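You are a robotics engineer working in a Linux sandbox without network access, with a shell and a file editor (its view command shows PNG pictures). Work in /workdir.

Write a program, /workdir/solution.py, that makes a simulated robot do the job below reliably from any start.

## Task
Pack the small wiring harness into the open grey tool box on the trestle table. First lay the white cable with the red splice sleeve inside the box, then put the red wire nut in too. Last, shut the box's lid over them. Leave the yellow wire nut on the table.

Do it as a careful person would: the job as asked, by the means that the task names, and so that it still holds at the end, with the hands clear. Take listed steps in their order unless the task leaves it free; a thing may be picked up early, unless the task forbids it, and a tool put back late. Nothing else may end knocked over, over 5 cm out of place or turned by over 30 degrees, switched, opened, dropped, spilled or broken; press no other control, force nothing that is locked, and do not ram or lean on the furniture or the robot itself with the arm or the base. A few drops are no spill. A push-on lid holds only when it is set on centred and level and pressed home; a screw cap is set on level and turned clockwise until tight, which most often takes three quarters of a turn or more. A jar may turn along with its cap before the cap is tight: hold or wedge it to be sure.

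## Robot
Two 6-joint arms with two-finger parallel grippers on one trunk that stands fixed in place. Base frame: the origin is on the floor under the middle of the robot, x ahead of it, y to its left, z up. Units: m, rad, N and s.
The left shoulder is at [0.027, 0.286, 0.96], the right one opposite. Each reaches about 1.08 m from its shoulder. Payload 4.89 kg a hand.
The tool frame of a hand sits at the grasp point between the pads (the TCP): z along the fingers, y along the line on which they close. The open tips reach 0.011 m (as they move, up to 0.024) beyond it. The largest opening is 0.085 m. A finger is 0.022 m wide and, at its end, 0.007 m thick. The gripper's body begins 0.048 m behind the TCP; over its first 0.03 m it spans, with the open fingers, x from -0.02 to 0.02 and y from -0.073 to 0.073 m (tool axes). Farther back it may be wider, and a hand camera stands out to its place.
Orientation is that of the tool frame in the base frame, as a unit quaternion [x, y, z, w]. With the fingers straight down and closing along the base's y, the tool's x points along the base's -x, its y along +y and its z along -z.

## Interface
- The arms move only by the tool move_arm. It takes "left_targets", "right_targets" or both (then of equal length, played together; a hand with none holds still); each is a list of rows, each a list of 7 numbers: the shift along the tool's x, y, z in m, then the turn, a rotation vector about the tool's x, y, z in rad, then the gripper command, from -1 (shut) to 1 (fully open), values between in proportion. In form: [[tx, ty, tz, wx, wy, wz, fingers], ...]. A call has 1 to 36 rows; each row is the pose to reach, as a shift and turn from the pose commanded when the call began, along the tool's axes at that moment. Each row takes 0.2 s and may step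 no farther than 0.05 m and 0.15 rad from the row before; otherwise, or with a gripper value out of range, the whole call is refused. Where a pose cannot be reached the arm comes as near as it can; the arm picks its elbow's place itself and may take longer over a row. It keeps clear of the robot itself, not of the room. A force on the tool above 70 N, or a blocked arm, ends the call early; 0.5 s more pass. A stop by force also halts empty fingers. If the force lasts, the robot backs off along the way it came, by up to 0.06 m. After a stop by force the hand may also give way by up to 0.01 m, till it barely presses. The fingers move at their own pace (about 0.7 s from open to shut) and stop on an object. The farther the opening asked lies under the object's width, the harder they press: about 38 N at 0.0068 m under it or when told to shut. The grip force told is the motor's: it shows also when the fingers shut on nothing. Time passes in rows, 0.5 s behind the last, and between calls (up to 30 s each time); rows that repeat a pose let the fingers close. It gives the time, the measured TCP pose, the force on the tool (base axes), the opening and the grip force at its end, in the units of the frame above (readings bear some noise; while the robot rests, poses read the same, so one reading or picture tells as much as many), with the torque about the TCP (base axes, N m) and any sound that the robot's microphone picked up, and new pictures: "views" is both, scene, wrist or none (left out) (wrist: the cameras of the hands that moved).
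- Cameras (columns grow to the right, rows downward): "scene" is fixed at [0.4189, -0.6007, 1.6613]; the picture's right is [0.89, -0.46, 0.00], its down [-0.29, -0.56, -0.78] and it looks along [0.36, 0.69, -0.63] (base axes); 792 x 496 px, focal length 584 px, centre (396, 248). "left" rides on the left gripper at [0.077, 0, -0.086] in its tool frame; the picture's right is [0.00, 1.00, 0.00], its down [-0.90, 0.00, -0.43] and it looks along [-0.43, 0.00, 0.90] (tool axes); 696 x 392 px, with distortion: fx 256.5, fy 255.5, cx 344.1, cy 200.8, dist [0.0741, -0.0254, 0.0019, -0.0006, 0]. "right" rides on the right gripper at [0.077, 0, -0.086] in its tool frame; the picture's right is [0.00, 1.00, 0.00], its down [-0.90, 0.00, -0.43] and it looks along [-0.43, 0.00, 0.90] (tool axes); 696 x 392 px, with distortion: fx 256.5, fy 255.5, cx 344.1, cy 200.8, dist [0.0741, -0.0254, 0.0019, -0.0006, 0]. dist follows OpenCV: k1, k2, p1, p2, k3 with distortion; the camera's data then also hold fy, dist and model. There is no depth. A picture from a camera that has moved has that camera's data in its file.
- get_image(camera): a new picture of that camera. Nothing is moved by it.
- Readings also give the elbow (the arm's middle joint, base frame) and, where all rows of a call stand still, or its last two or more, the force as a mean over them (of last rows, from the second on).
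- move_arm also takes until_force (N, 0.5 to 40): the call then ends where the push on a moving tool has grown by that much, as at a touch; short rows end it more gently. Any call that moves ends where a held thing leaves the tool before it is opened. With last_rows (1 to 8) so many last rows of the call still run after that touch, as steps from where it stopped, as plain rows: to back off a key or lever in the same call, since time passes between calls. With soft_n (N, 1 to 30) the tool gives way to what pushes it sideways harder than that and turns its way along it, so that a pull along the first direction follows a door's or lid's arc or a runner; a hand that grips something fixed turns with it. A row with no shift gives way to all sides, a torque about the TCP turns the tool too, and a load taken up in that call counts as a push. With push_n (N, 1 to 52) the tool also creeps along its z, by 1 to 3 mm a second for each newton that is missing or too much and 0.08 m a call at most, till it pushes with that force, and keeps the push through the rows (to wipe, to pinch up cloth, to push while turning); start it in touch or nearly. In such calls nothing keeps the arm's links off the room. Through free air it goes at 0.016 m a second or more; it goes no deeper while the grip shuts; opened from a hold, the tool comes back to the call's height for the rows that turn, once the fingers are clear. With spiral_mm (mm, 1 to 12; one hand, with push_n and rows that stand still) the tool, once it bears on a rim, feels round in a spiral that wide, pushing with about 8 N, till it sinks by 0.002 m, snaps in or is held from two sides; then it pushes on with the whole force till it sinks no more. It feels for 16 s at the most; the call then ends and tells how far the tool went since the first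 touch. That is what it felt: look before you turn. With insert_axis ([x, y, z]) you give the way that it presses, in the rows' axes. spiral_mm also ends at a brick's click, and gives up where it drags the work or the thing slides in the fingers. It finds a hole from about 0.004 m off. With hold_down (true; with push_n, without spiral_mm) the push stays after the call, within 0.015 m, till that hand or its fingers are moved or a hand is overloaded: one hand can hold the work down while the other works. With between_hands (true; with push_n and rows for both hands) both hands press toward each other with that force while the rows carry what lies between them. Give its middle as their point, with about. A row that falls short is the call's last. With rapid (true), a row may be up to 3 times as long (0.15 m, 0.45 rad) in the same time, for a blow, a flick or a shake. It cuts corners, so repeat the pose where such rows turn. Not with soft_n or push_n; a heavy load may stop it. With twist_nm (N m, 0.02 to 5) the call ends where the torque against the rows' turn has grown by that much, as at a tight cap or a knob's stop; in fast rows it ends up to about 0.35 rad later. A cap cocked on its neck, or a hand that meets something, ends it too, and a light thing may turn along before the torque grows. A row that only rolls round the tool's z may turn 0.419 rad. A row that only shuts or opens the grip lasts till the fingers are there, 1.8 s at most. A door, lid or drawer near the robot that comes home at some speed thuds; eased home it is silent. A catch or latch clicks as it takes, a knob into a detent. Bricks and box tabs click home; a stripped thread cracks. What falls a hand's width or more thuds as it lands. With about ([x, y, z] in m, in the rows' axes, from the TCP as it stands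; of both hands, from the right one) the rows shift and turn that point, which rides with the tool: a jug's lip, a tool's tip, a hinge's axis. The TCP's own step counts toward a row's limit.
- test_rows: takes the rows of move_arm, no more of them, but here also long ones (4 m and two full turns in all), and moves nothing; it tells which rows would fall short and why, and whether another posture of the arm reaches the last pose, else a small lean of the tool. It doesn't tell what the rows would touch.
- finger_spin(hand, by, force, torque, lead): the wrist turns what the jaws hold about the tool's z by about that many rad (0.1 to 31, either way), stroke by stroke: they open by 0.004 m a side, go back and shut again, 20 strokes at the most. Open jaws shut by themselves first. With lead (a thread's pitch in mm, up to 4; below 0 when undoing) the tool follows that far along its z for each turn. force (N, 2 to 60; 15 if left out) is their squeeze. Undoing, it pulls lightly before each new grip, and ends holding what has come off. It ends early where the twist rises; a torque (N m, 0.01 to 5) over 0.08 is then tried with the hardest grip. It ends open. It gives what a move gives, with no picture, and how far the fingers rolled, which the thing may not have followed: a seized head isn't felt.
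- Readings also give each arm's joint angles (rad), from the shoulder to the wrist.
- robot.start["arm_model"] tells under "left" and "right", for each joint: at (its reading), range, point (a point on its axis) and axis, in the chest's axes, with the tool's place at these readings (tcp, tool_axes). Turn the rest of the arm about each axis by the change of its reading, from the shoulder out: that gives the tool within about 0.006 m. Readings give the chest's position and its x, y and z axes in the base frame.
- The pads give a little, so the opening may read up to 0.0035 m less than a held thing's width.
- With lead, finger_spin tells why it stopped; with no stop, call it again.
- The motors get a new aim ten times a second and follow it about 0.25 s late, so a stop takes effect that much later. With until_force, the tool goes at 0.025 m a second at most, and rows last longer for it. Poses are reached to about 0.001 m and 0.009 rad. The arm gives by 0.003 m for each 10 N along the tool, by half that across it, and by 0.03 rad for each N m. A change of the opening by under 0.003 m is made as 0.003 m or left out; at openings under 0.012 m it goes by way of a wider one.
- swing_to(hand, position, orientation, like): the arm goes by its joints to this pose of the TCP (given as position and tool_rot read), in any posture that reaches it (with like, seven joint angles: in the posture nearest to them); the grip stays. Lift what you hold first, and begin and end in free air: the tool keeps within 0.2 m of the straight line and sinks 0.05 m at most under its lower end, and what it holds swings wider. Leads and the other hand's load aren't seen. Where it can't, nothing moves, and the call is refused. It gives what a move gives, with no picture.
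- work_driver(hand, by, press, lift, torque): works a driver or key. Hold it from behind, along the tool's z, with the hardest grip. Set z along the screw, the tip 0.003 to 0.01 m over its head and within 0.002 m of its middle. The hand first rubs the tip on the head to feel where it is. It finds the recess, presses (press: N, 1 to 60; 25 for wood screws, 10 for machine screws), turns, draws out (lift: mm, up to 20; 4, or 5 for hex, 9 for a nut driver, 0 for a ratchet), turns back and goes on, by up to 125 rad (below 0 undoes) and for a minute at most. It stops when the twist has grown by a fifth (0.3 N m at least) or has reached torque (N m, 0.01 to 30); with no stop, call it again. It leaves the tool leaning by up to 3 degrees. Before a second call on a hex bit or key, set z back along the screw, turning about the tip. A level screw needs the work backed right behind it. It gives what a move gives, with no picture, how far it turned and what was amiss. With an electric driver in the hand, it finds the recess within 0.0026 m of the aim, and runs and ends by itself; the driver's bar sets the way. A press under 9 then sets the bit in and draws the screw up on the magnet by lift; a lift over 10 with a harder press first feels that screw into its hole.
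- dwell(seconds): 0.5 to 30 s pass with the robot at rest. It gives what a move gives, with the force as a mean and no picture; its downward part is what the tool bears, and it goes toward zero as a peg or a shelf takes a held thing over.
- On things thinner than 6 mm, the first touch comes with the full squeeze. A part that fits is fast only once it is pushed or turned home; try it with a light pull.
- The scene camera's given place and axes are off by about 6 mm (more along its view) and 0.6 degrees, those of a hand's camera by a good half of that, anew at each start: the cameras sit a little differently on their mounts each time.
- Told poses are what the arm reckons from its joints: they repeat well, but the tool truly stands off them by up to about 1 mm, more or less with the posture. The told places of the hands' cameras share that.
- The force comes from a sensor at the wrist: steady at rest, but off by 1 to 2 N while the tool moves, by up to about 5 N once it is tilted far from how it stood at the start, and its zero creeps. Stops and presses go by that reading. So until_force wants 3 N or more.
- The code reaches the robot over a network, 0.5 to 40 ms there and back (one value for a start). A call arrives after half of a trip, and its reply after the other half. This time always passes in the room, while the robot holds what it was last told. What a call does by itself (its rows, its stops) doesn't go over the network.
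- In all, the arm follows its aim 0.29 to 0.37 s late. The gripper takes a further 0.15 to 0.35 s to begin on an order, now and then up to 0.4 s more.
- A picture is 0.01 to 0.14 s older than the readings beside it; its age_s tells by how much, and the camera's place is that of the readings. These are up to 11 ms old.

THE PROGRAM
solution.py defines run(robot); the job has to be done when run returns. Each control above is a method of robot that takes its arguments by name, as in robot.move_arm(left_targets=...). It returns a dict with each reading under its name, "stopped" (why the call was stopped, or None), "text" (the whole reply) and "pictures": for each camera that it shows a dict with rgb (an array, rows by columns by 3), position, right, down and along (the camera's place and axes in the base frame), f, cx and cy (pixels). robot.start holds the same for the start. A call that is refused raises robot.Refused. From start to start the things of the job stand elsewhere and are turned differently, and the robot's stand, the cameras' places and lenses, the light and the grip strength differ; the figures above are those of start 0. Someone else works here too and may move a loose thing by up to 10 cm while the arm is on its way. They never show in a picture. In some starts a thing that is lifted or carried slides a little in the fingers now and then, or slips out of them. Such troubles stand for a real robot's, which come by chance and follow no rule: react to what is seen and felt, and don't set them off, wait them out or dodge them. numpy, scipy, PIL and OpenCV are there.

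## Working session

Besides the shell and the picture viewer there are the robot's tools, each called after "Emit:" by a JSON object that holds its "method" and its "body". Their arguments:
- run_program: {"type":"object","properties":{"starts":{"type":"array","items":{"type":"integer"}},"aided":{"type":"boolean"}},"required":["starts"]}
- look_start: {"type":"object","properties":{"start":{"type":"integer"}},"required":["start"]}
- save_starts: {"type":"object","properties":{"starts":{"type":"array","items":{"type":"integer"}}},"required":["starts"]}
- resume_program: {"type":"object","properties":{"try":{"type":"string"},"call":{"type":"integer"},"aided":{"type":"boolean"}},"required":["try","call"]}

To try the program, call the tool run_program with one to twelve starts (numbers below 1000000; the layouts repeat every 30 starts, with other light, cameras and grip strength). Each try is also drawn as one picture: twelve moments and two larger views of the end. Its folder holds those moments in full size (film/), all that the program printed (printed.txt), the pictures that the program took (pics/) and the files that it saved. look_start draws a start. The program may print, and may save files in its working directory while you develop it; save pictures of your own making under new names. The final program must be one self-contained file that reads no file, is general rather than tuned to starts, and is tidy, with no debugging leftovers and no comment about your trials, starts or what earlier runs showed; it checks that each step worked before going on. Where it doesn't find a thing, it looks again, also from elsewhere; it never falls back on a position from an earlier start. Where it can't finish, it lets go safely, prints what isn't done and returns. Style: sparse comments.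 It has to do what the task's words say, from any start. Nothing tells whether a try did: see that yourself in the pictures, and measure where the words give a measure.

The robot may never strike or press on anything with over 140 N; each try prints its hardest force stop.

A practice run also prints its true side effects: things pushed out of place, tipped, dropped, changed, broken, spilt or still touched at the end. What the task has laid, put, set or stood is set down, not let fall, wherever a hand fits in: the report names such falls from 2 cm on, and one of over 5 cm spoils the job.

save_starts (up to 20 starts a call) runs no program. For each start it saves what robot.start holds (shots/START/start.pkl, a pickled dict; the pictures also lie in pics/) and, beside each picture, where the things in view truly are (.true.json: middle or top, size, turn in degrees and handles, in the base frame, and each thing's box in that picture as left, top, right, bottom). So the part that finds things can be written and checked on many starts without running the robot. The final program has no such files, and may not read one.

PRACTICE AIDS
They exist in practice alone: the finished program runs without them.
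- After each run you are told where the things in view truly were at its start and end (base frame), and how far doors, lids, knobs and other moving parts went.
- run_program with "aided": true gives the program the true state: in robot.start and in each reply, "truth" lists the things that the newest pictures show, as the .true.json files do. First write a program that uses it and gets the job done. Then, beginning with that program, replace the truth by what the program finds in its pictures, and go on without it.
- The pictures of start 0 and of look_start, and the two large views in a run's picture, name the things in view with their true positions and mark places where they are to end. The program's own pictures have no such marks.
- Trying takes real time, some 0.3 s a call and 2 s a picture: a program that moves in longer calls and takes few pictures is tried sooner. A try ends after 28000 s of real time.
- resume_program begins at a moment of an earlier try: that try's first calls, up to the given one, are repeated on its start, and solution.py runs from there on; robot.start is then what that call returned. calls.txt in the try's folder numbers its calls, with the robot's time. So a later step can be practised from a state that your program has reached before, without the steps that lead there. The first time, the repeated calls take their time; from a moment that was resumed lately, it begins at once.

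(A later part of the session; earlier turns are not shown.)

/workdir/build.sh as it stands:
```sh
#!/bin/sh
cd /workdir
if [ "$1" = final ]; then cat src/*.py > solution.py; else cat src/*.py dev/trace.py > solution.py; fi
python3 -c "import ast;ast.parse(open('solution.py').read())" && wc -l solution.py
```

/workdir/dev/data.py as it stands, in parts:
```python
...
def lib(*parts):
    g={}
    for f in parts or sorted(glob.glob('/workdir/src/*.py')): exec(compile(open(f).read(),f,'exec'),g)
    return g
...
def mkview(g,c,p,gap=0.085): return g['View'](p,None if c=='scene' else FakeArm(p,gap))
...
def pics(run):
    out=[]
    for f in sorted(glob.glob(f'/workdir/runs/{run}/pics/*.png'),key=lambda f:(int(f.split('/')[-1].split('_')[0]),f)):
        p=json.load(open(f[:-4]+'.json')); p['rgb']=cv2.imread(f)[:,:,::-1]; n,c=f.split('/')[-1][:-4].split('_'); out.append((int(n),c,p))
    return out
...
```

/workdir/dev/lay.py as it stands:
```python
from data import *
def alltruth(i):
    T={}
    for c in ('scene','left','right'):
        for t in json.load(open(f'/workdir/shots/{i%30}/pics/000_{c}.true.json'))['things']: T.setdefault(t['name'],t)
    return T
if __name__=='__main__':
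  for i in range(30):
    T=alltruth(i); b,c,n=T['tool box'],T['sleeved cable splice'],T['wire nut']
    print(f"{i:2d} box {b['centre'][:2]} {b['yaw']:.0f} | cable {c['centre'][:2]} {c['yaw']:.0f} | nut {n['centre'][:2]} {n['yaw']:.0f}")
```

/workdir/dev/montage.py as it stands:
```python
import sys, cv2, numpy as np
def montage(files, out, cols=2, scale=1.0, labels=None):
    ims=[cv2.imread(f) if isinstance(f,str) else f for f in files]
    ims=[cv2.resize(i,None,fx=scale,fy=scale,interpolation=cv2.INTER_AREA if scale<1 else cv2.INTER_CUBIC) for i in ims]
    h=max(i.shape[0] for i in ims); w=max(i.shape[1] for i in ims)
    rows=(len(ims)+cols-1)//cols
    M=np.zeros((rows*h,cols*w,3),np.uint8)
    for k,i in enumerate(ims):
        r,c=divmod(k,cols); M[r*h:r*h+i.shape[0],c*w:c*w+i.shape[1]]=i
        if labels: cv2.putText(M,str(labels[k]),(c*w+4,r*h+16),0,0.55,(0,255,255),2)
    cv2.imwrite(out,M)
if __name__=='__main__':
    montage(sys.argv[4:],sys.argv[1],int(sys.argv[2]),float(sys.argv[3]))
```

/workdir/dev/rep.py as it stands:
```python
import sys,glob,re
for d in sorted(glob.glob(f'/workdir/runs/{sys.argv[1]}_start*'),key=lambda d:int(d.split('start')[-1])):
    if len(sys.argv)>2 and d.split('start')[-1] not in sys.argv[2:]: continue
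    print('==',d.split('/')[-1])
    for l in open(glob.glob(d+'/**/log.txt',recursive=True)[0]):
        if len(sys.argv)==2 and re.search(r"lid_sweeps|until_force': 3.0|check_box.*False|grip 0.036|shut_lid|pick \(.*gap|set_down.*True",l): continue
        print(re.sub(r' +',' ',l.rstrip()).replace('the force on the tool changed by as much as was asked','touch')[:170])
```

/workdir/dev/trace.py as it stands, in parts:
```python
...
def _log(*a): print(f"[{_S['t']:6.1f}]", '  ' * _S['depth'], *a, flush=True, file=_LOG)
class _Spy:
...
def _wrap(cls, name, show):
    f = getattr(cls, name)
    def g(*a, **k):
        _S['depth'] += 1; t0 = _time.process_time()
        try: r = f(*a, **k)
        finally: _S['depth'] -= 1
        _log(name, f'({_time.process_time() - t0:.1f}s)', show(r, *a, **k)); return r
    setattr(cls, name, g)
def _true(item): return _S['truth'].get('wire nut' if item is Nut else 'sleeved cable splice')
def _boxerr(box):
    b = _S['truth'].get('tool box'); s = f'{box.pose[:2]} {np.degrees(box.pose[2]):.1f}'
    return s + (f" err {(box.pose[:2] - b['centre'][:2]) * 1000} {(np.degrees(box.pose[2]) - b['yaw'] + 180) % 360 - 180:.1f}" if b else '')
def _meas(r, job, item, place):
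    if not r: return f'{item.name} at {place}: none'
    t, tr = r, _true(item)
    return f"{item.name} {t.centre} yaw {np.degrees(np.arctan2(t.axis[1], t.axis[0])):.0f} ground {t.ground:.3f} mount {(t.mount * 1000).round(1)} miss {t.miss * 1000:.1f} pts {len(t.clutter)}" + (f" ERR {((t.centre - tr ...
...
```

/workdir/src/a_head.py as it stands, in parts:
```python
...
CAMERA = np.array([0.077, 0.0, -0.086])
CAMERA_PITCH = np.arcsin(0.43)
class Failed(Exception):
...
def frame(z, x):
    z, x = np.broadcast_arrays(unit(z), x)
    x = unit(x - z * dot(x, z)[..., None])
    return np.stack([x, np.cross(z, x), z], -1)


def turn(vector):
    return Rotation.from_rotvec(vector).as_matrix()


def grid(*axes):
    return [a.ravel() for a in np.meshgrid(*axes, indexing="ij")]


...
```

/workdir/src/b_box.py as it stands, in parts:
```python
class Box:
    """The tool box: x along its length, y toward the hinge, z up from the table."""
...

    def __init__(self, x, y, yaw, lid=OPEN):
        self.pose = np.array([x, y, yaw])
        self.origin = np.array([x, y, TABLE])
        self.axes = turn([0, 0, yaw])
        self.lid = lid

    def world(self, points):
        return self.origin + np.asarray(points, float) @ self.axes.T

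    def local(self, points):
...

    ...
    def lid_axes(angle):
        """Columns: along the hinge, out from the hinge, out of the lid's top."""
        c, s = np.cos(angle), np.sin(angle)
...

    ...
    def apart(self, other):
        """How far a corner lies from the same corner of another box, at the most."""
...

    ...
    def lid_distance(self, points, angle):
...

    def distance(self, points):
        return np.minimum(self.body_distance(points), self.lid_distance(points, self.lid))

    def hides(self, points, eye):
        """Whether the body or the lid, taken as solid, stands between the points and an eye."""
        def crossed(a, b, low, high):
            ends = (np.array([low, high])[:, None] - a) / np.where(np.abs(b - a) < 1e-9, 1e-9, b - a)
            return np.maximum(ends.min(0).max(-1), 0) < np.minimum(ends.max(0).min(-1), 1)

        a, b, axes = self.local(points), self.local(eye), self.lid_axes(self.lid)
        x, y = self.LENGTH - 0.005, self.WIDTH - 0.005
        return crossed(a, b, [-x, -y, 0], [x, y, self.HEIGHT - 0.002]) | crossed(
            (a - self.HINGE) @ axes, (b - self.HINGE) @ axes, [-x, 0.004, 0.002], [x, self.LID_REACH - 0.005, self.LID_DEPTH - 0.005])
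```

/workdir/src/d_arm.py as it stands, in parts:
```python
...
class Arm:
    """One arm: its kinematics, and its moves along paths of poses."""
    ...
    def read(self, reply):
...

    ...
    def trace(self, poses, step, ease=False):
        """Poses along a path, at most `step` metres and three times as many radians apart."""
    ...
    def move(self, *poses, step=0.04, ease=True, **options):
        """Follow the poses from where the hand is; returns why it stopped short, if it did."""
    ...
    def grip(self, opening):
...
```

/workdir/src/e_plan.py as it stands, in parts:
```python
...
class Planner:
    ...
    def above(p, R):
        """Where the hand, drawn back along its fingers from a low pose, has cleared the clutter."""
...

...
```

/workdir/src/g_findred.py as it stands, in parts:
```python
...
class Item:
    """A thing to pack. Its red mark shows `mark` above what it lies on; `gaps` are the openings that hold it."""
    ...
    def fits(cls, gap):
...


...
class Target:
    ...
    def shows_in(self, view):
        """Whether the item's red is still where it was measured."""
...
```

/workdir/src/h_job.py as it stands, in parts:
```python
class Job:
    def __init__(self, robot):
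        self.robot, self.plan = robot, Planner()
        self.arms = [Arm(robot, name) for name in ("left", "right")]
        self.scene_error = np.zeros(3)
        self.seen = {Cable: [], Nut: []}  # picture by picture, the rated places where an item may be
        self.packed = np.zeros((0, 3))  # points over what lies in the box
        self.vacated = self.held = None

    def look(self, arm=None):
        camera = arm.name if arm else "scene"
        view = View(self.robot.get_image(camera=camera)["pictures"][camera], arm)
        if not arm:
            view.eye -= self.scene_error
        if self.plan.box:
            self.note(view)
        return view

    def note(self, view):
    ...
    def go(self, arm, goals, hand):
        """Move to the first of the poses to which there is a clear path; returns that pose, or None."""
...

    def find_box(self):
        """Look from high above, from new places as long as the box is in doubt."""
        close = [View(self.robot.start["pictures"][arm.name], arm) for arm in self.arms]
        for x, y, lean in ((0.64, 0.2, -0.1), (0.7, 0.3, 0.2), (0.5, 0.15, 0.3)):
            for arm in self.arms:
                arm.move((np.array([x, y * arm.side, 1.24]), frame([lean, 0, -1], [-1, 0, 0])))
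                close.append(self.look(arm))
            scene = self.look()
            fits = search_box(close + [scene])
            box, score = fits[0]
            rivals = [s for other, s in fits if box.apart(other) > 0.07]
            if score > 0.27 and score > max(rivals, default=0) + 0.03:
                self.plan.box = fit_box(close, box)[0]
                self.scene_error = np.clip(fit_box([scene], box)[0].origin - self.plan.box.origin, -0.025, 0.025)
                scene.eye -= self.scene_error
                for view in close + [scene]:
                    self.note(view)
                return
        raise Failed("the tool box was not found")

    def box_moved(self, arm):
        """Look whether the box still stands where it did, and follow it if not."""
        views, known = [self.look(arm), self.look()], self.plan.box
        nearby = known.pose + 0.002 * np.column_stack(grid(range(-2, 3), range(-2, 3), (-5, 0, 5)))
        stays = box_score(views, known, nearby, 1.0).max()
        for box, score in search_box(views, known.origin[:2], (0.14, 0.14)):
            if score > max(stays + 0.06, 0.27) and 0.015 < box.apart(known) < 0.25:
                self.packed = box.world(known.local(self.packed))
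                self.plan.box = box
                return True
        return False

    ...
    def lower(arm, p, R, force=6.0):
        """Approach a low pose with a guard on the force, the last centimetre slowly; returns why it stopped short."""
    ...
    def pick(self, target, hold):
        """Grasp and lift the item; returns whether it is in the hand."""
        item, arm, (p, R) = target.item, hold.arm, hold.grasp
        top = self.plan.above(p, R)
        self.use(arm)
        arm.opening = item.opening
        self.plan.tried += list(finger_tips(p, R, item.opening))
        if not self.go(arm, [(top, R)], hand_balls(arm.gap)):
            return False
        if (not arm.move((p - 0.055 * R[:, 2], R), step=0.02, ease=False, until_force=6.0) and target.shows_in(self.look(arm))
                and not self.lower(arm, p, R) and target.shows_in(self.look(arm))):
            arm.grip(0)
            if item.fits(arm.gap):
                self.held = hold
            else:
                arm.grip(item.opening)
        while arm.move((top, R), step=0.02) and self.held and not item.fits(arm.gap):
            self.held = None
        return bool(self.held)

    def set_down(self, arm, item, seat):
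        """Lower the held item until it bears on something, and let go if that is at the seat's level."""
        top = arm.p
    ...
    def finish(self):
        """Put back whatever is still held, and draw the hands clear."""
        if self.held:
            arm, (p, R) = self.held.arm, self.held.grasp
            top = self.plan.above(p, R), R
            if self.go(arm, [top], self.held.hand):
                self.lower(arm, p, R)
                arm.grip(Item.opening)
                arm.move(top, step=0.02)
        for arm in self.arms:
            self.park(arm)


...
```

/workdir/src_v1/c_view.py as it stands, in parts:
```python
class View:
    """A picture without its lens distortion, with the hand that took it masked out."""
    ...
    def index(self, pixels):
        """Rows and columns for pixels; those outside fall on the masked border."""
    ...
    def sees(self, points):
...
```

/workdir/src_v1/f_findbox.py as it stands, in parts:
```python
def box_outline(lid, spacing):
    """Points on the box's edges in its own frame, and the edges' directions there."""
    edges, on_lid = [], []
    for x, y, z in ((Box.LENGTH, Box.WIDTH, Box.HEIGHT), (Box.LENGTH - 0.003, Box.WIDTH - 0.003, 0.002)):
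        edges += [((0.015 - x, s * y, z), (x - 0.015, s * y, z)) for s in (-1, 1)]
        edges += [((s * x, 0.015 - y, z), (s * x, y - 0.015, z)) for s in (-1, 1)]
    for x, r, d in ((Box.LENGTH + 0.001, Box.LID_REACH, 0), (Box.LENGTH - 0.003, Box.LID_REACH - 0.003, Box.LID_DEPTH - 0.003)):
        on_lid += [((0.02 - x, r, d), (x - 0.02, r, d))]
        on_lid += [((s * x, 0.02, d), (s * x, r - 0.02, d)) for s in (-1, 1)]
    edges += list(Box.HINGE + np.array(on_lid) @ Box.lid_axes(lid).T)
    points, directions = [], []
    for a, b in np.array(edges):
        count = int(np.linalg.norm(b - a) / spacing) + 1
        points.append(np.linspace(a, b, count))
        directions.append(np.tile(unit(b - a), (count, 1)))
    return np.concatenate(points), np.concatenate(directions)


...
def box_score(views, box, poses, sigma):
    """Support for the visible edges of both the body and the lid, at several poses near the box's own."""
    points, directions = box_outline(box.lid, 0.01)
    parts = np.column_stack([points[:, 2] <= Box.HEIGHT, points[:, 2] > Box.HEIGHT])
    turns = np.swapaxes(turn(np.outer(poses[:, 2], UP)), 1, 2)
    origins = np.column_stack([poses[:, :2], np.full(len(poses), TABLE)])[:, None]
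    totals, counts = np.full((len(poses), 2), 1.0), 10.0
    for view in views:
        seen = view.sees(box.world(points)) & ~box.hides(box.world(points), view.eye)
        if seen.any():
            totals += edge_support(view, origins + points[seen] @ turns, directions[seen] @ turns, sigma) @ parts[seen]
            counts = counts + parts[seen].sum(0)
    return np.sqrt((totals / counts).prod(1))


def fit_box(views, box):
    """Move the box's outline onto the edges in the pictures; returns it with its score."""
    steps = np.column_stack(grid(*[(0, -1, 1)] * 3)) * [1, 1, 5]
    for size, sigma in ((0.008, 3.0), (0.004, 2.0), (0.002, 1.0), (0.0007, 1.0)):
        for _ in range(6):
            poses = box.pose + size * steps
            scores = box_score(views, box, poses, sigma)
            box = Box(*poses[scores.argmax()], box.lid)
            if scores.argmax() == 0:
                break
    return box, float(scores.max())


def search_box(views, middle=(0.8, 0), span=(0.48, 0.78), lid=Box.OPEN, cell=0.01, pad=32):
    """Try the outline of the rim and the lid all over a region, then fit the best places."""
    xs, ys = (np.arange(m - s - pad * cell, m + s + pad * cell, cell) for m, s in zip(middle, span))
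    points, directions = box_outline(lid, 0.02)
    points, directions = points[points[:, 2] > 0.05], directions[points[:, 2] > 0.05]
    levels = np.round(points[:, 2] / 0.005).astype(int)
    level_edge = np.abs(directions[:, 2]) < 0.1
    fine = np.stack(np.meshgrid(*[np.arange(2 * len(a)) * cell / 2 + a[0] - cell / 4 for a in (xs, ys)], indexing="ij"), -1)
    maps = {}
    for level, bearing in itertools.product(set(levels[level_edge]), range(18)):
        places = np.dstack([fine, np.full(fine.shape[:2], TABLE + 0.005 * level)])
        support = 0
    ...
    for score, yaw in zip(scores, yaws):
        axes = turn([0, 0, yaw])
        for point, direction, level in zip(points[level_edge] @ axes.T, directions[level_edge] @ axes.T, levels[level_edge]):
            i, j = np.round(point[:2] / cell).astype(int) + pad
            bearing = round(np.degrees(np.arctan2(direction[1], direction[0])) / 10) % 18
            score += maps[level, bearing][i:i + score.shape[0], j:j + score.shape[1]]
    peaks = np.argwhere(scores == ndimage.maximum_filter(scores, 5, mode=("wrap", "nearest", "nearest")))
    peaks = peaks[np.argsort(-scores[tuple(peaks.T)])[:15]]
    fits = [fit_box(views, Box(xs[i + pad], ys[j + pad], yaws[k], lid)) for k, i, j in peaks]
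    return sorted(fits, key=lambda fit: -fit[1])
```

Emit:
{"method": "run_program", "body": {"starts": [90,93,97,101,104,106,110,111,114,117,62,73], "aided": true}}

```text
start 90: the program ran to its end; ended at 18 s after 9 calls; force stops 0; side effects: none; picture: runs/011_start90/film.png
truly, at the start (base frame, m): sleeved cable splice middle [0.391, 0.118, 0.78], turned 92.0 degrees; tool box middle [0.889, -0.047, 0.836], turned 4.0 degrees; wire nut middle [0.671, 0.273, 0.788], turned 99.0 degrees; tool box lid middle [0.876, 0.127, 0.992], turned to 105.0 degrees (shut 0.0, open 105.0); screw box middle [0.56, 0.43, 0.872], turned 20.0 degrees; second cleat screw middle [0.52, 0.2, 0.819], slid to 0.0 (shut 0.0, open 0.01); first cleat screw middle [0.47, 0.2, 0.819], slid to 0.0 (shut 0.0, open 0.01)
truly, at the end (base frame, m): sleeved cable splice middle [0.391, 0.118, 0.78], turned 92.0 degrees; tool box middle [0.889, -0.047, 0.836], turned 4.0 degrees; wire nut middle [0.671, 0.273, 0.788], turned 99.0 degrees; tool box lid middle [0.876, 0.127, 0.992], turned to 105.0 degrees (shut 0.0, open 105.0); second cleat screw middle [0.52, 0.2, 0.819], slid to 0.0 (shut 0.0, open 0.01); screw box middle [0.56, 0.43, 0.872], turned 20.0 degrees; first cleat screw middle [0.47, 0.2, 0.819], slid to 0.0 (shut 0.0, open 0.01); screw gun chuck middle [0.704, 0.214, 0.807], turned to -0.0 degrees (shut 0.0, open 360.0); wire nut middle [0.645, 0.2, 0.788], turned 90.0 degrees; single wall box middle [0.6, 0.34, 0.81], turned 100.0 degrees
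truly, parts that move: tool box lid turns from 0 (shut) to 105 (open) degrees: 105 at the start, 105 to 105 on the way, 105 at the end; second cleat screw slides from 0 (shut) to 10 (open) mm: 0 at the start, 0 to 0 on the way, 0 at the end; first cleat screw slides from 0 (shut) to 10 (open) mm: 0 at the start, 0 to 0 on the way, 0 at the end; screw gun chuck turns from 0 (shut) to 360 (open) degrees: -0 at the start, -0 to -0 on the way, -0 at the end
None [0.6481 0.1999 1.2419]
None [ 0.6476 -0.2001  1.2414]
None [0.5872 0.1997 1.2202]
None [ 0.5869 -0.1997  1.2203]

start 93: the program ran to its end; ended at 19 s after 9 calls; force stops 0; side effects: none; picture: runs/011_start93/film.png
truly, at the start (base frame, m): sleeved cable splice middle [0.758, 0.26, 0.78], turned 152.0 degrees; tool box middle [0.74, -0.2, 0.836], turned -90.0 degrees; wire nut middle [0.884, 0.238, 0.788], turned -138.0 degrees; tool box lid middle [0.915, -0.2, 0.992], turned to 105.0 degrees (shut 0.0, open 105.0)
truly, at the end (base frame, m): sleeved cable splice middle [0.758, 0.26, 0.78], turned 152.0 degrees; tool box middle [0.74, -0.2, 0.836], turned -90.0 degrees; wire nut middle [0.884, 0.238, 0.788], turned -138.0 degrees; tool box lid middle [0.915, -0.2, 0.992], turned to 105.0 degrees (shut 0.0, open 105.0)
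truly, parts that move: tool box lid turns from 0 (shut) to 105 (open) degrees: 105 at the start, 105 to 105 on the way, 105 at the end
None [0.648  0.2002 1.2416]
None [ 0.6483 -0.1997  1.2417]
None [0.5869 0.1995 1.2201]
None [ 0.5872 -0.1998  1.2203]

start 97: the program ran to its end; ended at 19 s after 9 calls; force stops 0; side effects: none; picture: runs/011_start97/film.png
truly, at the start (base frame, m): sleeved cable splice middle [0.686, 0.339, 0.78], turned 125.0 degrees; tool box middle [0.69, -0.15, 0.836], turned -90.0 degrees; wire nut middle [0.977, 0.232, 0.788], turned 70.0 degrees; tool box lid middle [0.865, -0.15, 0.992], turned to 105.0 degrees (shut 0.0, open 105.0)
truly, at the end (base frame, m): sleeved cable splice middle [0.686, 0.339, 0.78], turned 125.0 degrees; tool box middle [0.69, -0.15, 0.836], turned -90.0 degrees; wire nut middle [0.977, 0.232, 0.788], turned 70.0 degrees; tool box lid middle [0.865, -0.15, 0.992], turned to 105.0 degrees (shut 0.0, open 105.0)
truly, parts that move: tool box lid turns from 0 (shut) to 105 (open) degrees: 105 at the start, 105 to 105 on the way, 105 at the end
None [0.6476 0.2004 1.2419]
None [ 0.6478 -0.2002  1.2415]
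None [0.5881 0.2005 1.2198]
None [ 0.5876 -0.2003  1.2196]

start 101: the program ran to its end; ended at 19 s after 9 calls; force stops 0; side effects: none; picture: runs/011_start101/film.png
truly, at the start (base frame, m): sleeved cable splice middle [0.696, 0.166, 0.78], turned -104.0 degrees; tool box middle [0.69, -0.15, 0.836], turned -90.0 degrees; wire nut middle [0.942, 0.12, 0.788], turned 63.0 degrees; tool box lid middle [0.865, -0.15, 0.992], turned to 105.0 degrees (shut 0.0, open 105.0)
truly, at the end (base frame, m): sleeved cable splice middle [0.696, 0.166, 0.78], turned -104.0 degrees; tool box middle [0.69, -0.15, 0.836], turned -90.0 degrees; wire nut middle [0.942, 0.12, 0.788], turned 63.0 degrees; tool box lid middle [0.865, -0.15, 0.992], turned to 105.0 degrees (shut 0.0, open 105.0)
truly, parts that move: tool box lid turns from 0 (shut) to 105 (open) degrees: 105 at the start, 105 to 105 on the way, 105 at the end
None [0.6481 0.2    1.2416]
None [ 0.6478 -0.1997  1.2415]
None [0.5866 0.2003 1.2195]
None [ 0.5876 -0.1999  1.2208]

start 104: the program ran to its end; ended at 20 s after 9 calls; force stops 0; side effects: none; picture: runs/011_start104/film.png
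truly, at the start (base frame, m): sleeved cable splice middle [0.782, 0.384, 0.78], turned 161.0 degrees; tool box middle [0.717, -0.06, 0.836], turned 82.0 degrees; wire nut middle [0.886, 0.254, 0.788], turned 3.0 degrees; tool box lid middle [0.544, -0.035, 0.992], turned to 105.0 degrees (shut 0.0, open 105.0)
truly, at the end (base frame, m): sleeved cable splice middle [0.782, 0.384, 0.78], turned 161.0 degrees; tool box middle [0.717, -0.06, 0.836], turned 82.0 degrees; wire nut middle [0.886, 0.254, 0.788], turned 3.0 degrees; tool box lid middle [0.544, -0.035, 0.992], turned to 105.0 degrees (shut 0.0, open 105.0)
truly, parts that move: tool box lid turns from 0 (shut) to 105 (open) degrees: 105 at the start, 105 to 105 on the way, 105 at the end
None [0.6483 0.1998 1.2418]
None [ 0.6486 -0.2005  1.2417]
None [0.5867 0.2    1.2202]
None [ 0.5866 -0.2002  1.2203]

start 106: the program ran to its end; ended at 19 s after 9 calls; force stops 0; side effects: none; picture: runs/011_start106/film.png
truly, at the start (base frame, m): sleeved cable splice middle [0.679, 0.226, 0.78], turned 143.0 degrees; tool box middle [0.69, -0.1, 0.836], turned -90.0 degrees; wire nut middle [0.952, 0.205, 0.788], turned -23.0 degrees; tool box lid middle [0.865, -0.1, 0.992], turned to 105.0 degrees (shut 0.0, open 105.0)
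truly, at the end (base frame, m): sleeved cable splice middle [0.679, 0.226, 0.78], turned 143.0 degrees; tool box middle [0.69, -0.1, 0.836], turned -90.0 degrees; wire nut middle [0.952, 0.205, 0.788], turned -23.0 degrees; tool box lid middle [0.865, -0.1, 0.992], turned to 105.0 degrees (shut 0.0, open 105.0)
truly, parts that move: tool box lid turns from 0 (shut) to 105 (open) degrees: 105 at the start, 105 to 105 on the way, 105 at the end
None [0.6481 0.2    1.2415]
None [ 0.648  -0.1998  1.2418]
None [0.5867 0.1995 1.2201]
None [ 0.5866 -0.2004  1.2197]

start 110: the program ran to its end; ended at 19 s after 9 calls; force stops 0; side effects: none; picture: runs/011_start110/film.png
truly, at the start (base frame, m): sleeved cable splice middle [0.421, -0.016, 0.78], turned 77.0 degrees; tool box middle [0.892, 0.022, 0.836], turned -170.0 degrees; wire nut middle [0.53, 0.311, 0.788], turned 137.0 degrees; tool box lid middle [0.922, -0.15, 0.992], turned to 105.0 degrees (shut 0.0, open 105.0)
truly, at the end (base frame, m): sleeved cable splice middle [0.421, -0.016, 0.78], turned 77.0 degrees; tool box middle [0.892, 0.022, 0.836], turned -170.0 degrees; wire nut middle [0.53, 0.311, 0.788], turned 137.0 degrees; tool box lid middle [0.922, -0.15, 0.992], turned to 105.0 degrees (shut 0.0, open 105.0); second cleat screw middle [0.47, 0.25, 0.819], slid to 0.0 (shut 0.0, open 0.01); screw gun chuck middle [0.654, 0.264, 0.807], turned to -0.0 degrees (shut 0.0, open 360.0); wire nut middle [0.595, 0.25, 0.788], turned 90.0 degrees; screw gun direction switch middle [0.752, 0.278, 0.812], slid to 0.0 (shut 0.0, open 0.008)
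truly, parts that move: tool box lid turns from 0 (shut) to 105 (open) degrees: 105 at the start, 105 to 105 on the way, 105 at the end; screw gun chuck turns from 0 (shut) to 360 (open) degrees: -0 at the start, -0 to -0 on the way, -0 at the end; screw gun direction switch slides from 0 (shut) to 8 (open) mm: 0 at the start, 0 to 0 on the way, 0 at the end; second cleat screw slides from 0 (shut) to 10 (open) mm: 0 at the start, 0 to 0 on the way, 0 at the end; first cleat screw slides from 0 (shut) to 10 (open) mm: 0 at the start, 0 to 0 on the way, 0 at the end
None [0.6479 0.1996 1.2414]
None [ 0.6477 -0.2006  1.2417]
None [0.5871 0.2002 1.2204]
None [ 0.5875 -0.1996  1.2193]

start 111: the program ran to its end; ended at 19 s after 9 calls; force stops 0; side effects: none; picture: runs/011_start111/film.png
truly, at the start (base frame, m): sleeved cable splice middle [0.452, -0.062, 0.78], turned -50.0 degrees; tool box middle [0.861, -0.032, 0.836], turned 5.0 degrees; wire nut middle [0.501, 0.144, 0.788], turned 64.0 degrees; tool box lid middle [0.845, 0.142, 0.992], turned to 105.0 degrees (shut 0.0, open 105.0); drywall rasp middle [0.34, 0.21, 0.798], turned 95.0 degrees
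truly, at the end (base frame, m): sleeved cable splice middle [0.452, -0.062, 0.78], turned -50.0 degrees; tool box middle [0.861, -0.032, 0.836], turned 5.0 degrees; wire nut middle [0.501, 0.144, 0.788], turned 64.0 degrees; tool box lid middle [0.845, 0.142, 0.992], turned to 105.0 degrees (shut 0.0, open 105.0); first cleat screw middle [0.47, 0.2, 0.819], slid to 0.0 (shut 0.0, open 0.01); screw box middle [0.56, 0.43, 0.872], turned 20.0 degrees; screw gun chuck middle [0.704, 0.214, 0.807], turned to -0.0 degrees (shut 0.0, open 360.0); wire nut middle [0.645, 0.2, 0.788], turned 90.0 degrees; single wall box middle [0.6, 0.34, 0.81], turned 100.0 degrees
truly, parts that move: tool box lid turns from 0 (shut) to 105 (open) degrees: 105 at the start, 105 to 105 on the way, 105 at the end; screw gun chuck turns from 0 (shut) to 360 (open) degrees: -0 at the start, -0 to -0 on the way, -0 at the end; second cleat screw slides from 0 (shut) to 10 (open) mm: 0 at the start, 0 to 0 on the way, 0 at the end; first cleat screw slides from 0 (shut) to 10 (open) mm: 0 at the start, 0 to 0 on the way, 0 at the end
None [0.6478 0.2    1.2418]
None [ 0.6476 -0.1998  1.2417]
None [0.5871 0.1999 1.2195]
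None [ 0.5871 -0.2003  1.2194]

start 114: the program ran to its end; ended at 20 s after 9 calls; force stops 0; side effects: none; picture: runs/011_start114/film.png
truly, at the start (base frame, m): sleeved cable splice middle [0.711, 0.023, 0.78], turned -48.0 degrees; tool box middle [0.667, -0.342, 0.836], turned -96.0 degrees; wire nut middle [0.967, 0.183, 0.788], turned -76.0 degrees; tool box lid middle [0.841, -0.36, 0.992], turned to 105.0 degrees (shut 0.0, open 105.0)
truly, at the end (base frame, m): sleeved cable splice middle [0.711, 0.023, 0.78], turned -48.0 degrees; tool box middle [0.667, -0.342, 0.836], turned -96.0 degrees; wire nut middle [0.967, 0.183, 0.788], turned -76.0 degrees; tool box lid middle [0.841, -0.36, 0.992], turned to 105.0 degrees (shut 0.0, open 105.0)
truly, parts that move: tool box lid turns from 0 (shut) to 105 (open) degrees: 105 at the start, 105 to 105 on the way, 105 at the end
None [0.6483 0.1999 1.2416]
None [ 0.6477 -0.1993  1.2418]
None [0.5864 0.2001 1.2197]
None [ 0.5871 -0.1998  1.2196]

start 117: the program ran to its end; ended at 20 s after 9 calls; force stops 0; side effects: none; picture: runs/011_start117/film.png
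truly, at the start (base frame, m): sleeved cable splice middle [0.692, 0.15, 0.78], turned -117.0 degrees; tool box middle [0.692, -0.284, 0.836], turned 88.0 degrees; wire nut middle [0.97, 0.379, 0.788], turned 41.0 degrees; tool box lid middle [0.517, -0.278, 0.992], turned to 105.0 degrees (shut 0.0, open 105.0)
truly, at the end (base frame, m): sleeved cable splice middle [0.692, 0.15, 0.78], turned -117.0 degrees; tool box middle [0.692, -0.284, 0.836], turned 88.0 degrees; wire nut middle [0.97, 0.379, 0.788], turned 41.0 degrees; tool box lid middle [0.517, -0.278, 0.992], turned to 105.0 degrees (shut 0.0, open 105.0)
truly, parts that move: tool box lid turns from 0 (shut) to 105 (open) degrees: 105 at the start, 105 to 105 on the way, 105 at the end
None [0.6479 0.2001 1.2414]
None [ 0.6479 -0.2004  1.242 ]
None [0.5871 0.2004 1.2202]
None [ 0.5868 -0.1995  1.2198]

start 62: the program ran to its end; ended at 20 s after 9 calls; force stops 0; side effects: none; picture: runs/011_start62/film.png
truly, at the start (base frame, m): sleeved cable splice middle [0.71, 0.304, 0.78], turned -104.0 degrees; tool box middle [0.733, -0.158, 0.836], turned 84.0 degrees; wire nut middle [1.045, 0.362, 0.788], turned 39.0 degrees; tool box lid middle [0.559, -0.139, 0.992], turned to 105.0 degrees (shut 0.0, open 105.0)
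truly, at the end (base frame, m): sleeved cable splice middle [0.71, 0.304, 0.78], turned -104.0 degrees; tool box middle [0.733, -0.158, 0.836], turned 84.0 degrees; wire nut middle [1.045, 0.362, 0.788], turned 39.0 degrees; tool box lid middle [0.559, -0.139, 0.992], turned to 105.0 degrees (shut 0.0, open 105.0)
truly, parts that move: tool box lid turns from 0 (shut) to 105 (open) degrees: 105 at the start, 105 to 105 on the way, 105 at the end
None [0.6481 0.1999 1.242 ]
None [ 0.6486 -0.2     1.2422]
None [0.5873 0.2003 1.219 ]
None [ 0.5866 -0.1999  1.2187]

start 73: the program ran to its end; ended at 19 s after 9 calls; force stops 0; side effects: none; picture: runs/011_start73/film.png
truly, at the start (base frame, m): sleeved cable splice middle [0.735, 0.283, 0.78], turned -110.0 degrees; tool box middle [0.706, -0.188, 0.836], turned 86.0 degrees; wire nut middle [0.879, 0.079, 0.788], turned 116.0 degrees; tool box lid middle [0.532, -0.176, 0.992], turned to 105.0 degrees (shut 0.0, open 105.0)
truly, at the end (base frame, m): sleeved cable splice middle [0.735, 0.283, 0.78], turned -110.0 degrees; tool box middle [0.706, -0.188, 0.836], turned 86.0 degrees; wire nut middle [0.879, 0.079, 0.788], turned 116.0 degrees; tool box lid middle [0.532, -0.176, 0.992], turned to 105.0 degrees (shut 0.0, open 105.0)
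truly, parts that move: tool box lid turns from 0 (shut) to 105 (open) degrees: 105 at the start, 105 to 105 on the way, 105 at the end
None [0.6479 0.2    1.2415]
None [ 0.6483 -0.2002  1.2419]
None [0.5871 0.2001 1.2203]
None [ 0.5864 -0.2003  1.2198]
```

```bash
cd /workdir && cat > dev/t_box3.py <<'E'
from data import *
from lay import alltruth
g=lib(); np.set_printoptions(precision=1,suppress=True,linewidth=220)
def err(pose,b): return np.r_[(pose[:2]-b['centre'][:2])*1000,(np.degrees(pose[2])-b['yaw']+180)%360-180]
E={}
for i in [90, 93, 97, 101, 104, 106, 110, 111, 114, 117, 62, 73]:
    P=pics(f'011_start{i}'); b=alltruth(i)['tool box']; B=g['Box'](*b['centre'][:2],np.radians(b['yaw']))
    V=[mkview(g,c,p) for n,c,p in P if n>0]; s=f'{i:3d} '
    B=g['fit_box'](V[:4],B)[0]; fits=[g['fit_box']([v],B) for v in V]
    pts=B.world(g['box_outline'](B.lid,0.01)[0]); N=np.array([(v.sees(pts)&~B.hides(pts,v.eye)).sum() for v in V])
    for f,n in zip(fits,N): s+=f'{err(f[0].pose,b)} {f[1]:.2f} {n} '
    print(s)
    poses=np.array([f[0].pose for f in fits[:4]]); sc=np.array([f[1] for f in fits[:4]]); w=(sc*N[:4])**2; w2=np.tile(np.sqrt(w[:2]*w[2:]),2)
    for k,pose in dict(two=g['fit_box'](V[:2],B)[0].pose,four=B.pose,mean=poses.mean(0),weighted=w@poses/w.sum(),paired=w2@poses/w2.sum()).items(): E.setdefault(k,[]).append(err(pose,b))
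for k,e in E.items(): e=np.array(e); print(k,'rms',np.sqrt((e**2).mean(0)),'max',np.abs(e).max(0),'mean',e.mean(0))
E
python3 dev/t_box3.py
```

```text
 90 [2.  4.7 0.9] 0.53 122 [-2.7 11.3 -0.2] 0.34 183 [6.6 1.3 0.7] 0.59 152 [-2.7  2.   0.4] 0.48 243 [ 4.  -6.  -0.2] 0.51 290 
 93 [2.7 3.9 0.2] 0.34 136 [2.7 2.6 0.2] 0.23 129 [-10.6   4.6   0.8] 0.40 207 [-4.6 -3.4 -0.2] 0.45 225 [ 1.4 -6.  -0.8] 0.41 229 
 97 [ 2.7  2.  -0.6] 0.44 155 [ 7.3  2.6 -0.7] 0.47 176 [-0.6  4.   0.2] 0.49 176 [ 4.   0.6 -0.2] 0.53 217 [ -1.3 -15.4  -0.2] 0.54 253 
101 [ 7.3  2.7 -0.4] 0.47 155 [ 0.6 -1.3  0. ] 0.64 174 [ 1.3 -6.6  0. ] 0.60 174 [ 0.6  2.7 -0.2] 0.63 216 [-1.4 -8.6  0. ] 0.64 254 
104 [-0.6 -6.  -0.3] 0.63 200 [0.  6.  0.2] 0.49 208 [ 0.7  6.7 -0.5] 0.46 139 [2.7 7.3 0.2] 0.60 156 [-3.3  0.6 -0.2] 0.56 253 
106 [-4.7  9.3  0.4] 0.49 198 [ 0.   7.3 -0.4] 0.50 197 [ 4.7 -4.  -0.6] 0.49 207 [-6.  8.  0.] 0.43 221 [-14.  -14.   -0.2] 0.56 255 
110 [-6.7 10.6  2.7] 0.54 168 [-0.7  0.6 -0. ] 0.47 163 [0.  9.3 0.7] 0.56 221 [3.4 3.3 0.2] 0.52 200 [8.7 5.3 0.7] 0.54 200 
111 [9.3 6.  0.9] 0.48 133 [ 2.  -4.  -0.6] 0.36 187 [ 1.3 -1.4  0.7] 0.58 143 [-0.7 -8.  -0.8] 0.35 239 [ 5.3 -0.7  0. ] 0.58 257 
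114 [ 2.7 -4.   0.6] 0.50 115 [-5.3  1.4  0.5] 0.54 205 [-6.7  2.  -0.8] 0.59 113 [ 5.3 -3.4  0.6] 0.66 213 [ 27.3 -43.3   3.2] 0.16 290 
117 [ 0.6 -0.1  0. ] 0.59 159 [1.3 2.  0.2] 0.58 210 [5.3 3.3 1.1] 0.26 76 [-0.7 -1.4  0.7] 0.44 128 [6.7 8.6 0.9] 0.52 236 
 62 [-3.3 13.4 -1.7] 0.42 170 [-2.  0.  0.] 0.54 239 [10.  -4.  -3.3] 0.44 119 [ 2.7 -2.   0.2] 0.56 121 [12.   2.7  0. ] 0.60 255 
 73 [-3.9 -3.9  0.6] 0.61 152 [0.7 3.3 0.2] 0.57 211 [  8.7 -12.6  -0.9] 0.28 74 [-1.9 -6.5  0.2] 0.45 122 [-6.6 -6.6 -0.4] 0.66 290 
two rms [3.1 4.2 0.5] max [6.7 9.3 1.1] mean [1.7 1.6 0.1]
four rms [2.5 3.  0.5] max [4.7 8.  1.1] mean [ 1.1  1.  -0.1]
mean rms [1.9 3.4 0.5] max [3.3 6.  1.2] mean [0.7 1.5 0. ]
weighted rms [2.1 2.9 0.4] max [5.5 6.7 0.9] mean [0.1 1.4 0.1]
paired rms [1.8 3.3 0.4] max [3.9 6.6 1. ] mean [0.5 1.7 0.1]
```

```bash
cd /workdir && python3 - <<'E'
def sub(f,a,b):
    s=open(f).read(); assert s.count(a)==1,(f,a,s.count(a)); open(f,'w').write(s.replace(a,b))
f='src/h_job.py'
sub(f,'''        self.scene_error = np.zeros(3)
''','')
sub(f,'''        if not arm:
            view.eye -= self.scene_error
''','')
s=open(f).read(); i=s.index('    def find_box(self):'); j=s.index('    def box_moved(')
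s=s[:i]+'''    def find_box(self):
        """Look from high above with each camera both ways up, from new places as long as the box is in doubt."""
        views = [View(self.robot.start["pictures"][arm.name], arm) for arm in self.arms]
        for x, y, slant in ((0.58, 0.2, 0.36), (0.66, 0.3, 0.3), (0.45, 0.15, 0.5)):
            for way, arm in itertools.product((-1, 1), self.arms):
                R = frame([slant, 0, -1], [way, 0, 0]) @ turn([0, CAMERA_PITCH, 0])
                arm.move((np.array([x, y * arm.side, 1.34]) - R @ CAMERA, R))
                views.append(self.look(arm))
            scene = self.look()
            fits = search_box(views[-4:] + [scene])
            box, score = fits[0]
            if score > max([0.24] + [rival for other, rival in fits if box.apart(other) > 0.07]) + 0.03:
                self.plan.box = mean_fit(views[-4:], box)
                for view in views + [scene]:
                    self.note(view)
                return
        raise Failed("the tool box was not found")

'''+s[j:]
open(f,'w').write(s)
sub(f,'0.015 < box.apart(known) < 0.25','0.035 < box.apart(known) < 0.25')
sub(f,'''        nearby = known.pose + 0.002 * np.column_stack(grid(range(-2, 3), range(-2, 3), (-5, 0, 5)))
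        stays = box_score(views, known, nearby, 1.0).max()
''','''        nearby = known.pose + 0.003 * np.column_stack(grid(range(-5, 6), range(-5, 6), (-5, 0, 5)))
        stays = box_score(views, known, nearby, 1.0).max()
''')
sub(f,'''        while arm.move((top, R), step=0.02) and self.held and not item.fits(arm.gap):
            self.held = None
        return bool(self.held)
''','''        arm.move((top, R), step=0.02)
        if self.held and not item.fits(arm.gap):
            self.held = None
            arm.move((top, R), step=0.02)
        return bool(self.held)
''')
sub(f,'''            top = self.plan.above(p, R), R
            if self.go(arm, [top], self.held.hand):
                self.lower(arm, p, R)
                arm.grip(Item.opening)
                arm.move(top, step=0.02)
''','''            self.go(arm, [(self.plan.above(p, R), R)], self.held.hand)
            top, R = arm.p, arm.R
            self.lower(arm, top + (p[2] - top[2]) / R[2, 2] * R[:, 2], R)
            arm.grip(Item.opening)
            arm.move((top, R), step=0.02)
''')
sub('src/f_findbox.py','''def search_box(views, middle=(0.8, 0), span=(0.48, 0.78), lid=Box.OPEN, cell=0.01, pad=32):''','''def mean_fit(views, box):
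    """Average the fits to single pictures, so that the cameras' errors cancel."""
    box = fit_box(views, box)[0]
    points = box.world(box_outline(0.01)[0])
    poses, weights = [], []
    for view in views:
        own, score = fit_box([view], box)
        poses.append(own.pose if own.apart(box) < 0.025 else box.pose)
        weights.append(1 + (score * (view.sees(points) & ~box.hides(points, view.eye)).sum()) ** 2)
    return Box(*np.average(poses, 0, weights))


def search_box(views, middle=(0.8, 0), span=(0.48, 0.78), cell=0.01, pad=32):''')
f='src/f_findbox.py'
sub(f,'def box_outline(lid, spacing):','def box_outline(spacing):')
sub(f,'Box.lid_axes(lid).T','Box.lid_axes(Box.OPEN).T')
sub(f,'box_outline(box.lid, 0.01)','box_outline(0.01)')
sub(f,'box_outline(lid, 0.02)','box_outline(0.02)')
sub(f,'Box(*poses[scores.argmax()], box.lid)','Box(*poses[scores.argmax()])')
sub(f,'yaws[k], lid))','yaws[k]))')
f='src/b_box.py'
sub(f,'def __init__(self, x, y, yaw, lid=OPEN):','def __init__(self, x, y, yaw):')
sub(f,'''        self.lid = lid
''','')
sub(f,'self.lid_distance(points, self.lid))','self.lid_distance(points, self.OPEN))')
sub(f,'self.lid_axes(self.lid)','self.lid_axes(self.OPEN)')
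E
cat > dev/t_box4.py <<'E'
from data import *
from lay import alltruth
import time
g=lib(); np.set_printoptions(precision=1,suppress=True,linewidth=220)
def err(pose,b): return np.r_[(pose[:2]-b['centre'][:2])*1000,(np.degrees(pose[2])-b['yaw']+180)%360-180]
for i in [90, 93, 97, 101, 104, 106, 110, 111, 114, 117, 62, 73]:
    P=pics(f'011_start{i}'); b=alltruth(i)['tool box']; t0=time.time()
    V=[mkview(g,c,p) for n,c,p in P if n>0]; F=g['search_box'](V); box,score=F[0]
    print(i,round(score,2),round(max(r for o,r in F if box.apart(o)>0.07),2),err(g['mean_fit'](V[:4],box).pose,b),round(time.time()-t0,1))
E
python3 dev/t_box4.py
```

```text
90 0.43 0.16 [0.3 3.1 0.5] 6.6
93 0.35 0.18 [-5.6  0.4  0.2] 6.5
97 0.42 0.22 [ 3.6  2.  -0.3] 5.9
101 0.57 0.26 [ 1.6 -0.7 -0.1] 5.8
104 0.52 0.27 [ 0.3  1.1 -0.2] 5.7
106 0.33 0.24 [-1.1  2.5 -0.2] 5.6
110 0.49 0.3 [-0.2  6.4  0.9] 5.6
111 0.45 0.19 [ 4.5 -0.8  1. ] 5.6
114 0.42 0.24 [ 0.4 -2.3  0.6] 5.6
117 0.47 0.24 [0.9 1.  0.2] 5.6
62 0.4 0.19 [-1.8  1.7 -0.3] 5.6
73 0.54 0.25 [-0.8 -0.2  0.3] 5.5
```

```bash
cd /workdir && python3 - <<'E'
s=open('dev/trace.py').read(); i=s.index('def _meas(')
s=s[:i]+'''def _meas(r, job, item, arm, vp, first, dist):
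    if not r: return f'{item.name} at {first.place} rating {first.rating:.2f}: none'
    t, tr = r, _true(item)
    return f"{item.name} {t.centre} r {first.rating:.2f} yaw {np.degrees(np.arctan2(t.axis[1], t.axis[0])):.0f} ground {t.ground:.3f} miss {t.miss * 1000:.1f} pts {len(t.clutter)}" + (f" ERR {((t.centre - tr['centre']) * 1000).round(1)}" if tr else '')
def _lean(R): return f'z {R[:, 2].round(2)} y {R[:, 1].round(2)}'
_wrap(Job, 'find_box', lambda r, j: _boxerr(j.plan.box))
_wrap(Job, 'box_moved', lambda r, j, v: f'{r} ' + _boxerr(j.plan.box))
_wrap(Job, 'measure', _meas)
_wrap(Job, 'look_at', lambda r, j, place, used: f'{place} {r[0] and r[0].name} {len(r[1])}')
_wrap(Target, 'shows_in', lambda r, *a: r)
_wrap(Planner, 'handling', lambda r, pl, arm, *a: arm.name + (f' {r.grasp[0]} {_lean(r.grasp[1])} cost {r.cost * 1000:.1f}' if r else ' none'))
_wrap(Job, 'pick', lambda r, j, t, h: f'{r} {h.arm.name} gap {h.arm.gap}')
_wrap(Job, 'set_down', lambda r, j, arm, item, seat: f'{not j.held} local {j.plan.box.local(seat.p)} {_lean(seat.R)} cost {seat.cost * 1000:.1f}')
_wrap(Job, 'pack', lambda r, j, item: f'{item.name} {j.plan.box.local(j.packed[-1 if item is Nut else -9])}')
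_wrap(Job, 'lid_height', lambda r, *a: r and round(r, 4))
Job.lid_height = staticmethod(Job.lid_height)
_wrap(Planner, 'lid_sweeps', lambda r, pl, arm: f'{arm.name} {len(r)} ' + (f'cost {r[0][0]:.4f} {pl.box.local(r[0][1][-1][0])} {_lean(r[0][1][0][1])}' if r else ''))
_wrap(Job, 'shut_lid', lambda r, *a: '')
_grip = Arm.grip
def _g(s, o):
    r = _grip(s, o); _log('grip', o, '->', s.gap, s.p); return r
Arm.grip = _g
_go = Job.go
def _goo(s, arm, goals, hand):
    r = _go(s, arm, goals, hand)
    if r is None: _log('go FAILED', arm.name, len(goals), arm.p, goals[0][0] if goals else '')
    return r
Job.go = _goo
_run = run
def run(robot): _run(_Spy(robot)); _log('cpu', round(_time.process_time(), 1))
'''
open('dev/trace.py','w').write(s)
open('dev/rep.py','w').write('''import sys,glob,re
for d in sorted(glob.glob(f'/workdir/runs/{sys.argv[1]}_start*'),key=lambda d:int(d.split('start')[-1])):
    if len(sys.argv)>2 and d.split('start')[-1] not in sys.argv[2:]: continue
    print('==',d.split('/')[-1])
    for l in open(glob.glob(d+'/**/log.txt',recursive=True)[0]):
        if len(sys.argv)==2 and re.search(r"lid_sweeps|until_force': 3.0|box_moved.*False|grip 0.036|shut_lid|pick .*True|shows_in.*True|push_n': 15|cpu|pack|grip 0 -> 0.01",l): continue
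        l=re.sub(r' +',' ',l.rstrip()).replace('the force on the tool changed by as much as was asked','touch')
        print(re.sub(r'\\(\\d+\\.\\ds\\) |stopped in row \\d+ \\(\\w+ hand\\): |; the c.*','',l)[:170])
''')
E
./build.sh
```

```text
1213 solution.py
```

Emit:
{"method": "run_program", "body": {"starts": [110,111,97], "aided": true}}

```text
start 110: the program ran to its end; ended at 199 s after 78 calls; force stops 0; side effects: none; picture: runs/012_start110/film.png
truly, at the start (base frame, m): sleeved cable splice middle [0.421, -0.016, 0.78], turned 77.0 degrees; tool box middle [0.892, 0.022, 0.836], turned -170.0 degrees; wire nut middle [0.53, 0.311, 0.788], turned 137.0 degrees; tool box lid middle [0.922, -0.15, 0.992], turned to 105.0 degrees (shut 0.0, open 105.0)
truly, at the end (base frame, m): sleeved cable splice middle [0.818, 0.015, 0.784], turned 41.0 degrees; tool box middle [0.892, 0.023, 0.836], turned -170.0 degrees; wire nut middle [0.923, 0.035, 0.792], turned 9.0 degrees; tool box lid middle [0.892, 0.024, 0.942], turned to -0.0 degrees (shut 0.0, open 105.0); screw box middle [0.51, 0.48, 0.872], turned 20.0 degrees
truly, parts that move: tool box lid turns from 0 (shut) to 105 (open) degrees: 105 at the start, -0 to 105 on the way, -0 at the end; screw gun chuck turns from 0 (shut) to 360 (open) degrees: -0 at the start, -0 to -0 on the way, -0 at the end; second cleat screw slides from 0 (shut) to 10 (open) mm: 0 at the start, 0 to 0 on the way, 0 at the end; first cleat screw slides from 0 (shut) to 10 (open) mm: 0 at the start, 0 to 0 on the way, 0 at the end; third cleat screw slides from 0 (shut) to 16 (open) mm: -0 at the start, -0 to -0 on the way, -0 at the end; screw gun direction switch slides from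 0 (shut) to 8 (open) mm: 0 at the start, 0 to 0 on the way, 0 at the end; screw gun trigger slides from 0 (shut) to 8 (open) mm: -0 at the start, -0 to -0 on the way, -0 at the end; table charger switch turns from 0 (shut) to 52 (open) degrees: -0 at the start, -0 to -0 on the way, -0 at the end

start 111: the program ran to its end; ended at 216 s after 81 calls; force stops 0; side effects: none; picture: runs/012_start111/film.png
truly, at the start (base frame, m): sleeved cable splice middle [0.452, -0.062, 0.78], turned -50.0 degrees; tool box middle [0.861, -0.032, 0.836], turned 5.0 degrees; wire nut middle [0.501, 0.144, 0.788], turned 64.0 degrees; tool box lid middle [0.845, 0.142, 0.992], turned to 105.0 degrees (shut 0.0, open 105.0); drywall rasp middle [0.34, 0.21, 0.798], turned 95.0 degrees
truly, at the end (base frame, m): tool box middle [0.861, -0.032, 0.836], turned 5.0 degrees; tool box lid middle [0.861, -0.033, 0.942], turned to -0.0 degrees (shut 0.0, open 105.0); mesh tape roll middle [0.34, 0.48, 0.851], turned 90.0 degrees
truly, parts that move: tool box lid turns from 0 (shut) to 105 (open) degrees: 105 at the start, -0 to 105 on the way, -0 at the end; screw gun chuck turns from 0 (shut) to 360 (open) degrees: -0 at the start, -0 to -0 on the way, -0 at the end; second cleat screw slides from 0 (shut) to 10 (open) mm: 0 at the start, 0 to 0 on the way, 0 at the end; first cleat screw slides from 0 (shut) to 10 (open) mm: 0 at the start, 0 to 0 on the way, 0 at the end; third cleat screw slides from 0 (shut) to 16 (open) mm: -0 at the start, -0 to -0 on the way, -0 at the end; table charger switch turns from 0 (shut) to 52 (open) degrees: -0 at the start, -0 to -0 on the way, -0 at the end; screw gun direction switch slides from 0 (shut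) to 8 (open) mm: 0 at the start, 0 to 0 on the way, 0 at the end; screw gun trigger slides from 0 (shut) to 8 (open) mm: -0 at the start, -0 to -0 on the way, -0 at the end

start 97: the program ran to its end; ended at 311 s after 140 calls; force stops 0; side effects: none; picture: runs/012_start97/film.png
truly, at the start (base frame, m): sleeved cable splice middle [0.686, 0.339, 0.78], turned 125.0 degrees; tool box middle [0.69, -0.15, 0.836], turned -90.0 degrees; wire nut middle [0.977, 0.232, 0.788], turned 70.0 degrees; tool box lid middle [0.865, -0.15, 0.992], turned to 105.0 degrees (shut 0.0, open 105.0)
truly, at the end (base frame, m): sleeved cable splice middle [0.692, -0.097, 0.784], turned 90.0 degrees; tool box middle [0.69, -0.15, 0.836], turned -90.0 degrees; wire nut middle [0.694, -0.246, 0.792], turned 60.0 degrees; tool box lid middle [0.689, -0.15, 0.942], turned to -0.0 degrees (shut 0.0, open 105.0)
truly, parts that move: tool box lid turns from 0 (shut) to 105 (open) degrees: 105 at the start, -0 to 105 on the way, -0 at the end; screw gun chuck turns from 0 (shut) to 360 (open) degrees: -0 at the start, -0 to -0 on the way, -0 at the end; second cleat screw slides from 0 (shut) to 10 (open) mm: 0 at the start, 0 to 0 on the way, 0 at the end; third cleat screw slides from 0 (shut) to 16 (open) mm: -0 at the start, -0 to -0 on the way, -0 at the end; first cleat screw slides from 0 (shut) to 10 (open) mm: 0 at the start, 0 to 0 on the way, 0 at the end; screw gun direction switch slides from 0 (shut) to 8 (open) mm: 0 at the start, 0 to 0 on the way, 0 at the end; screw gun trigger slides from 0 (shut) to 8 (open) mm: -0 at the start, -0 to -0 on the way, -0 at the end; pack five release button turns from 0 (shut) to 12 (open) degrees: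 -0 at the start, -0 to -0 on the way, -0 at the end
```

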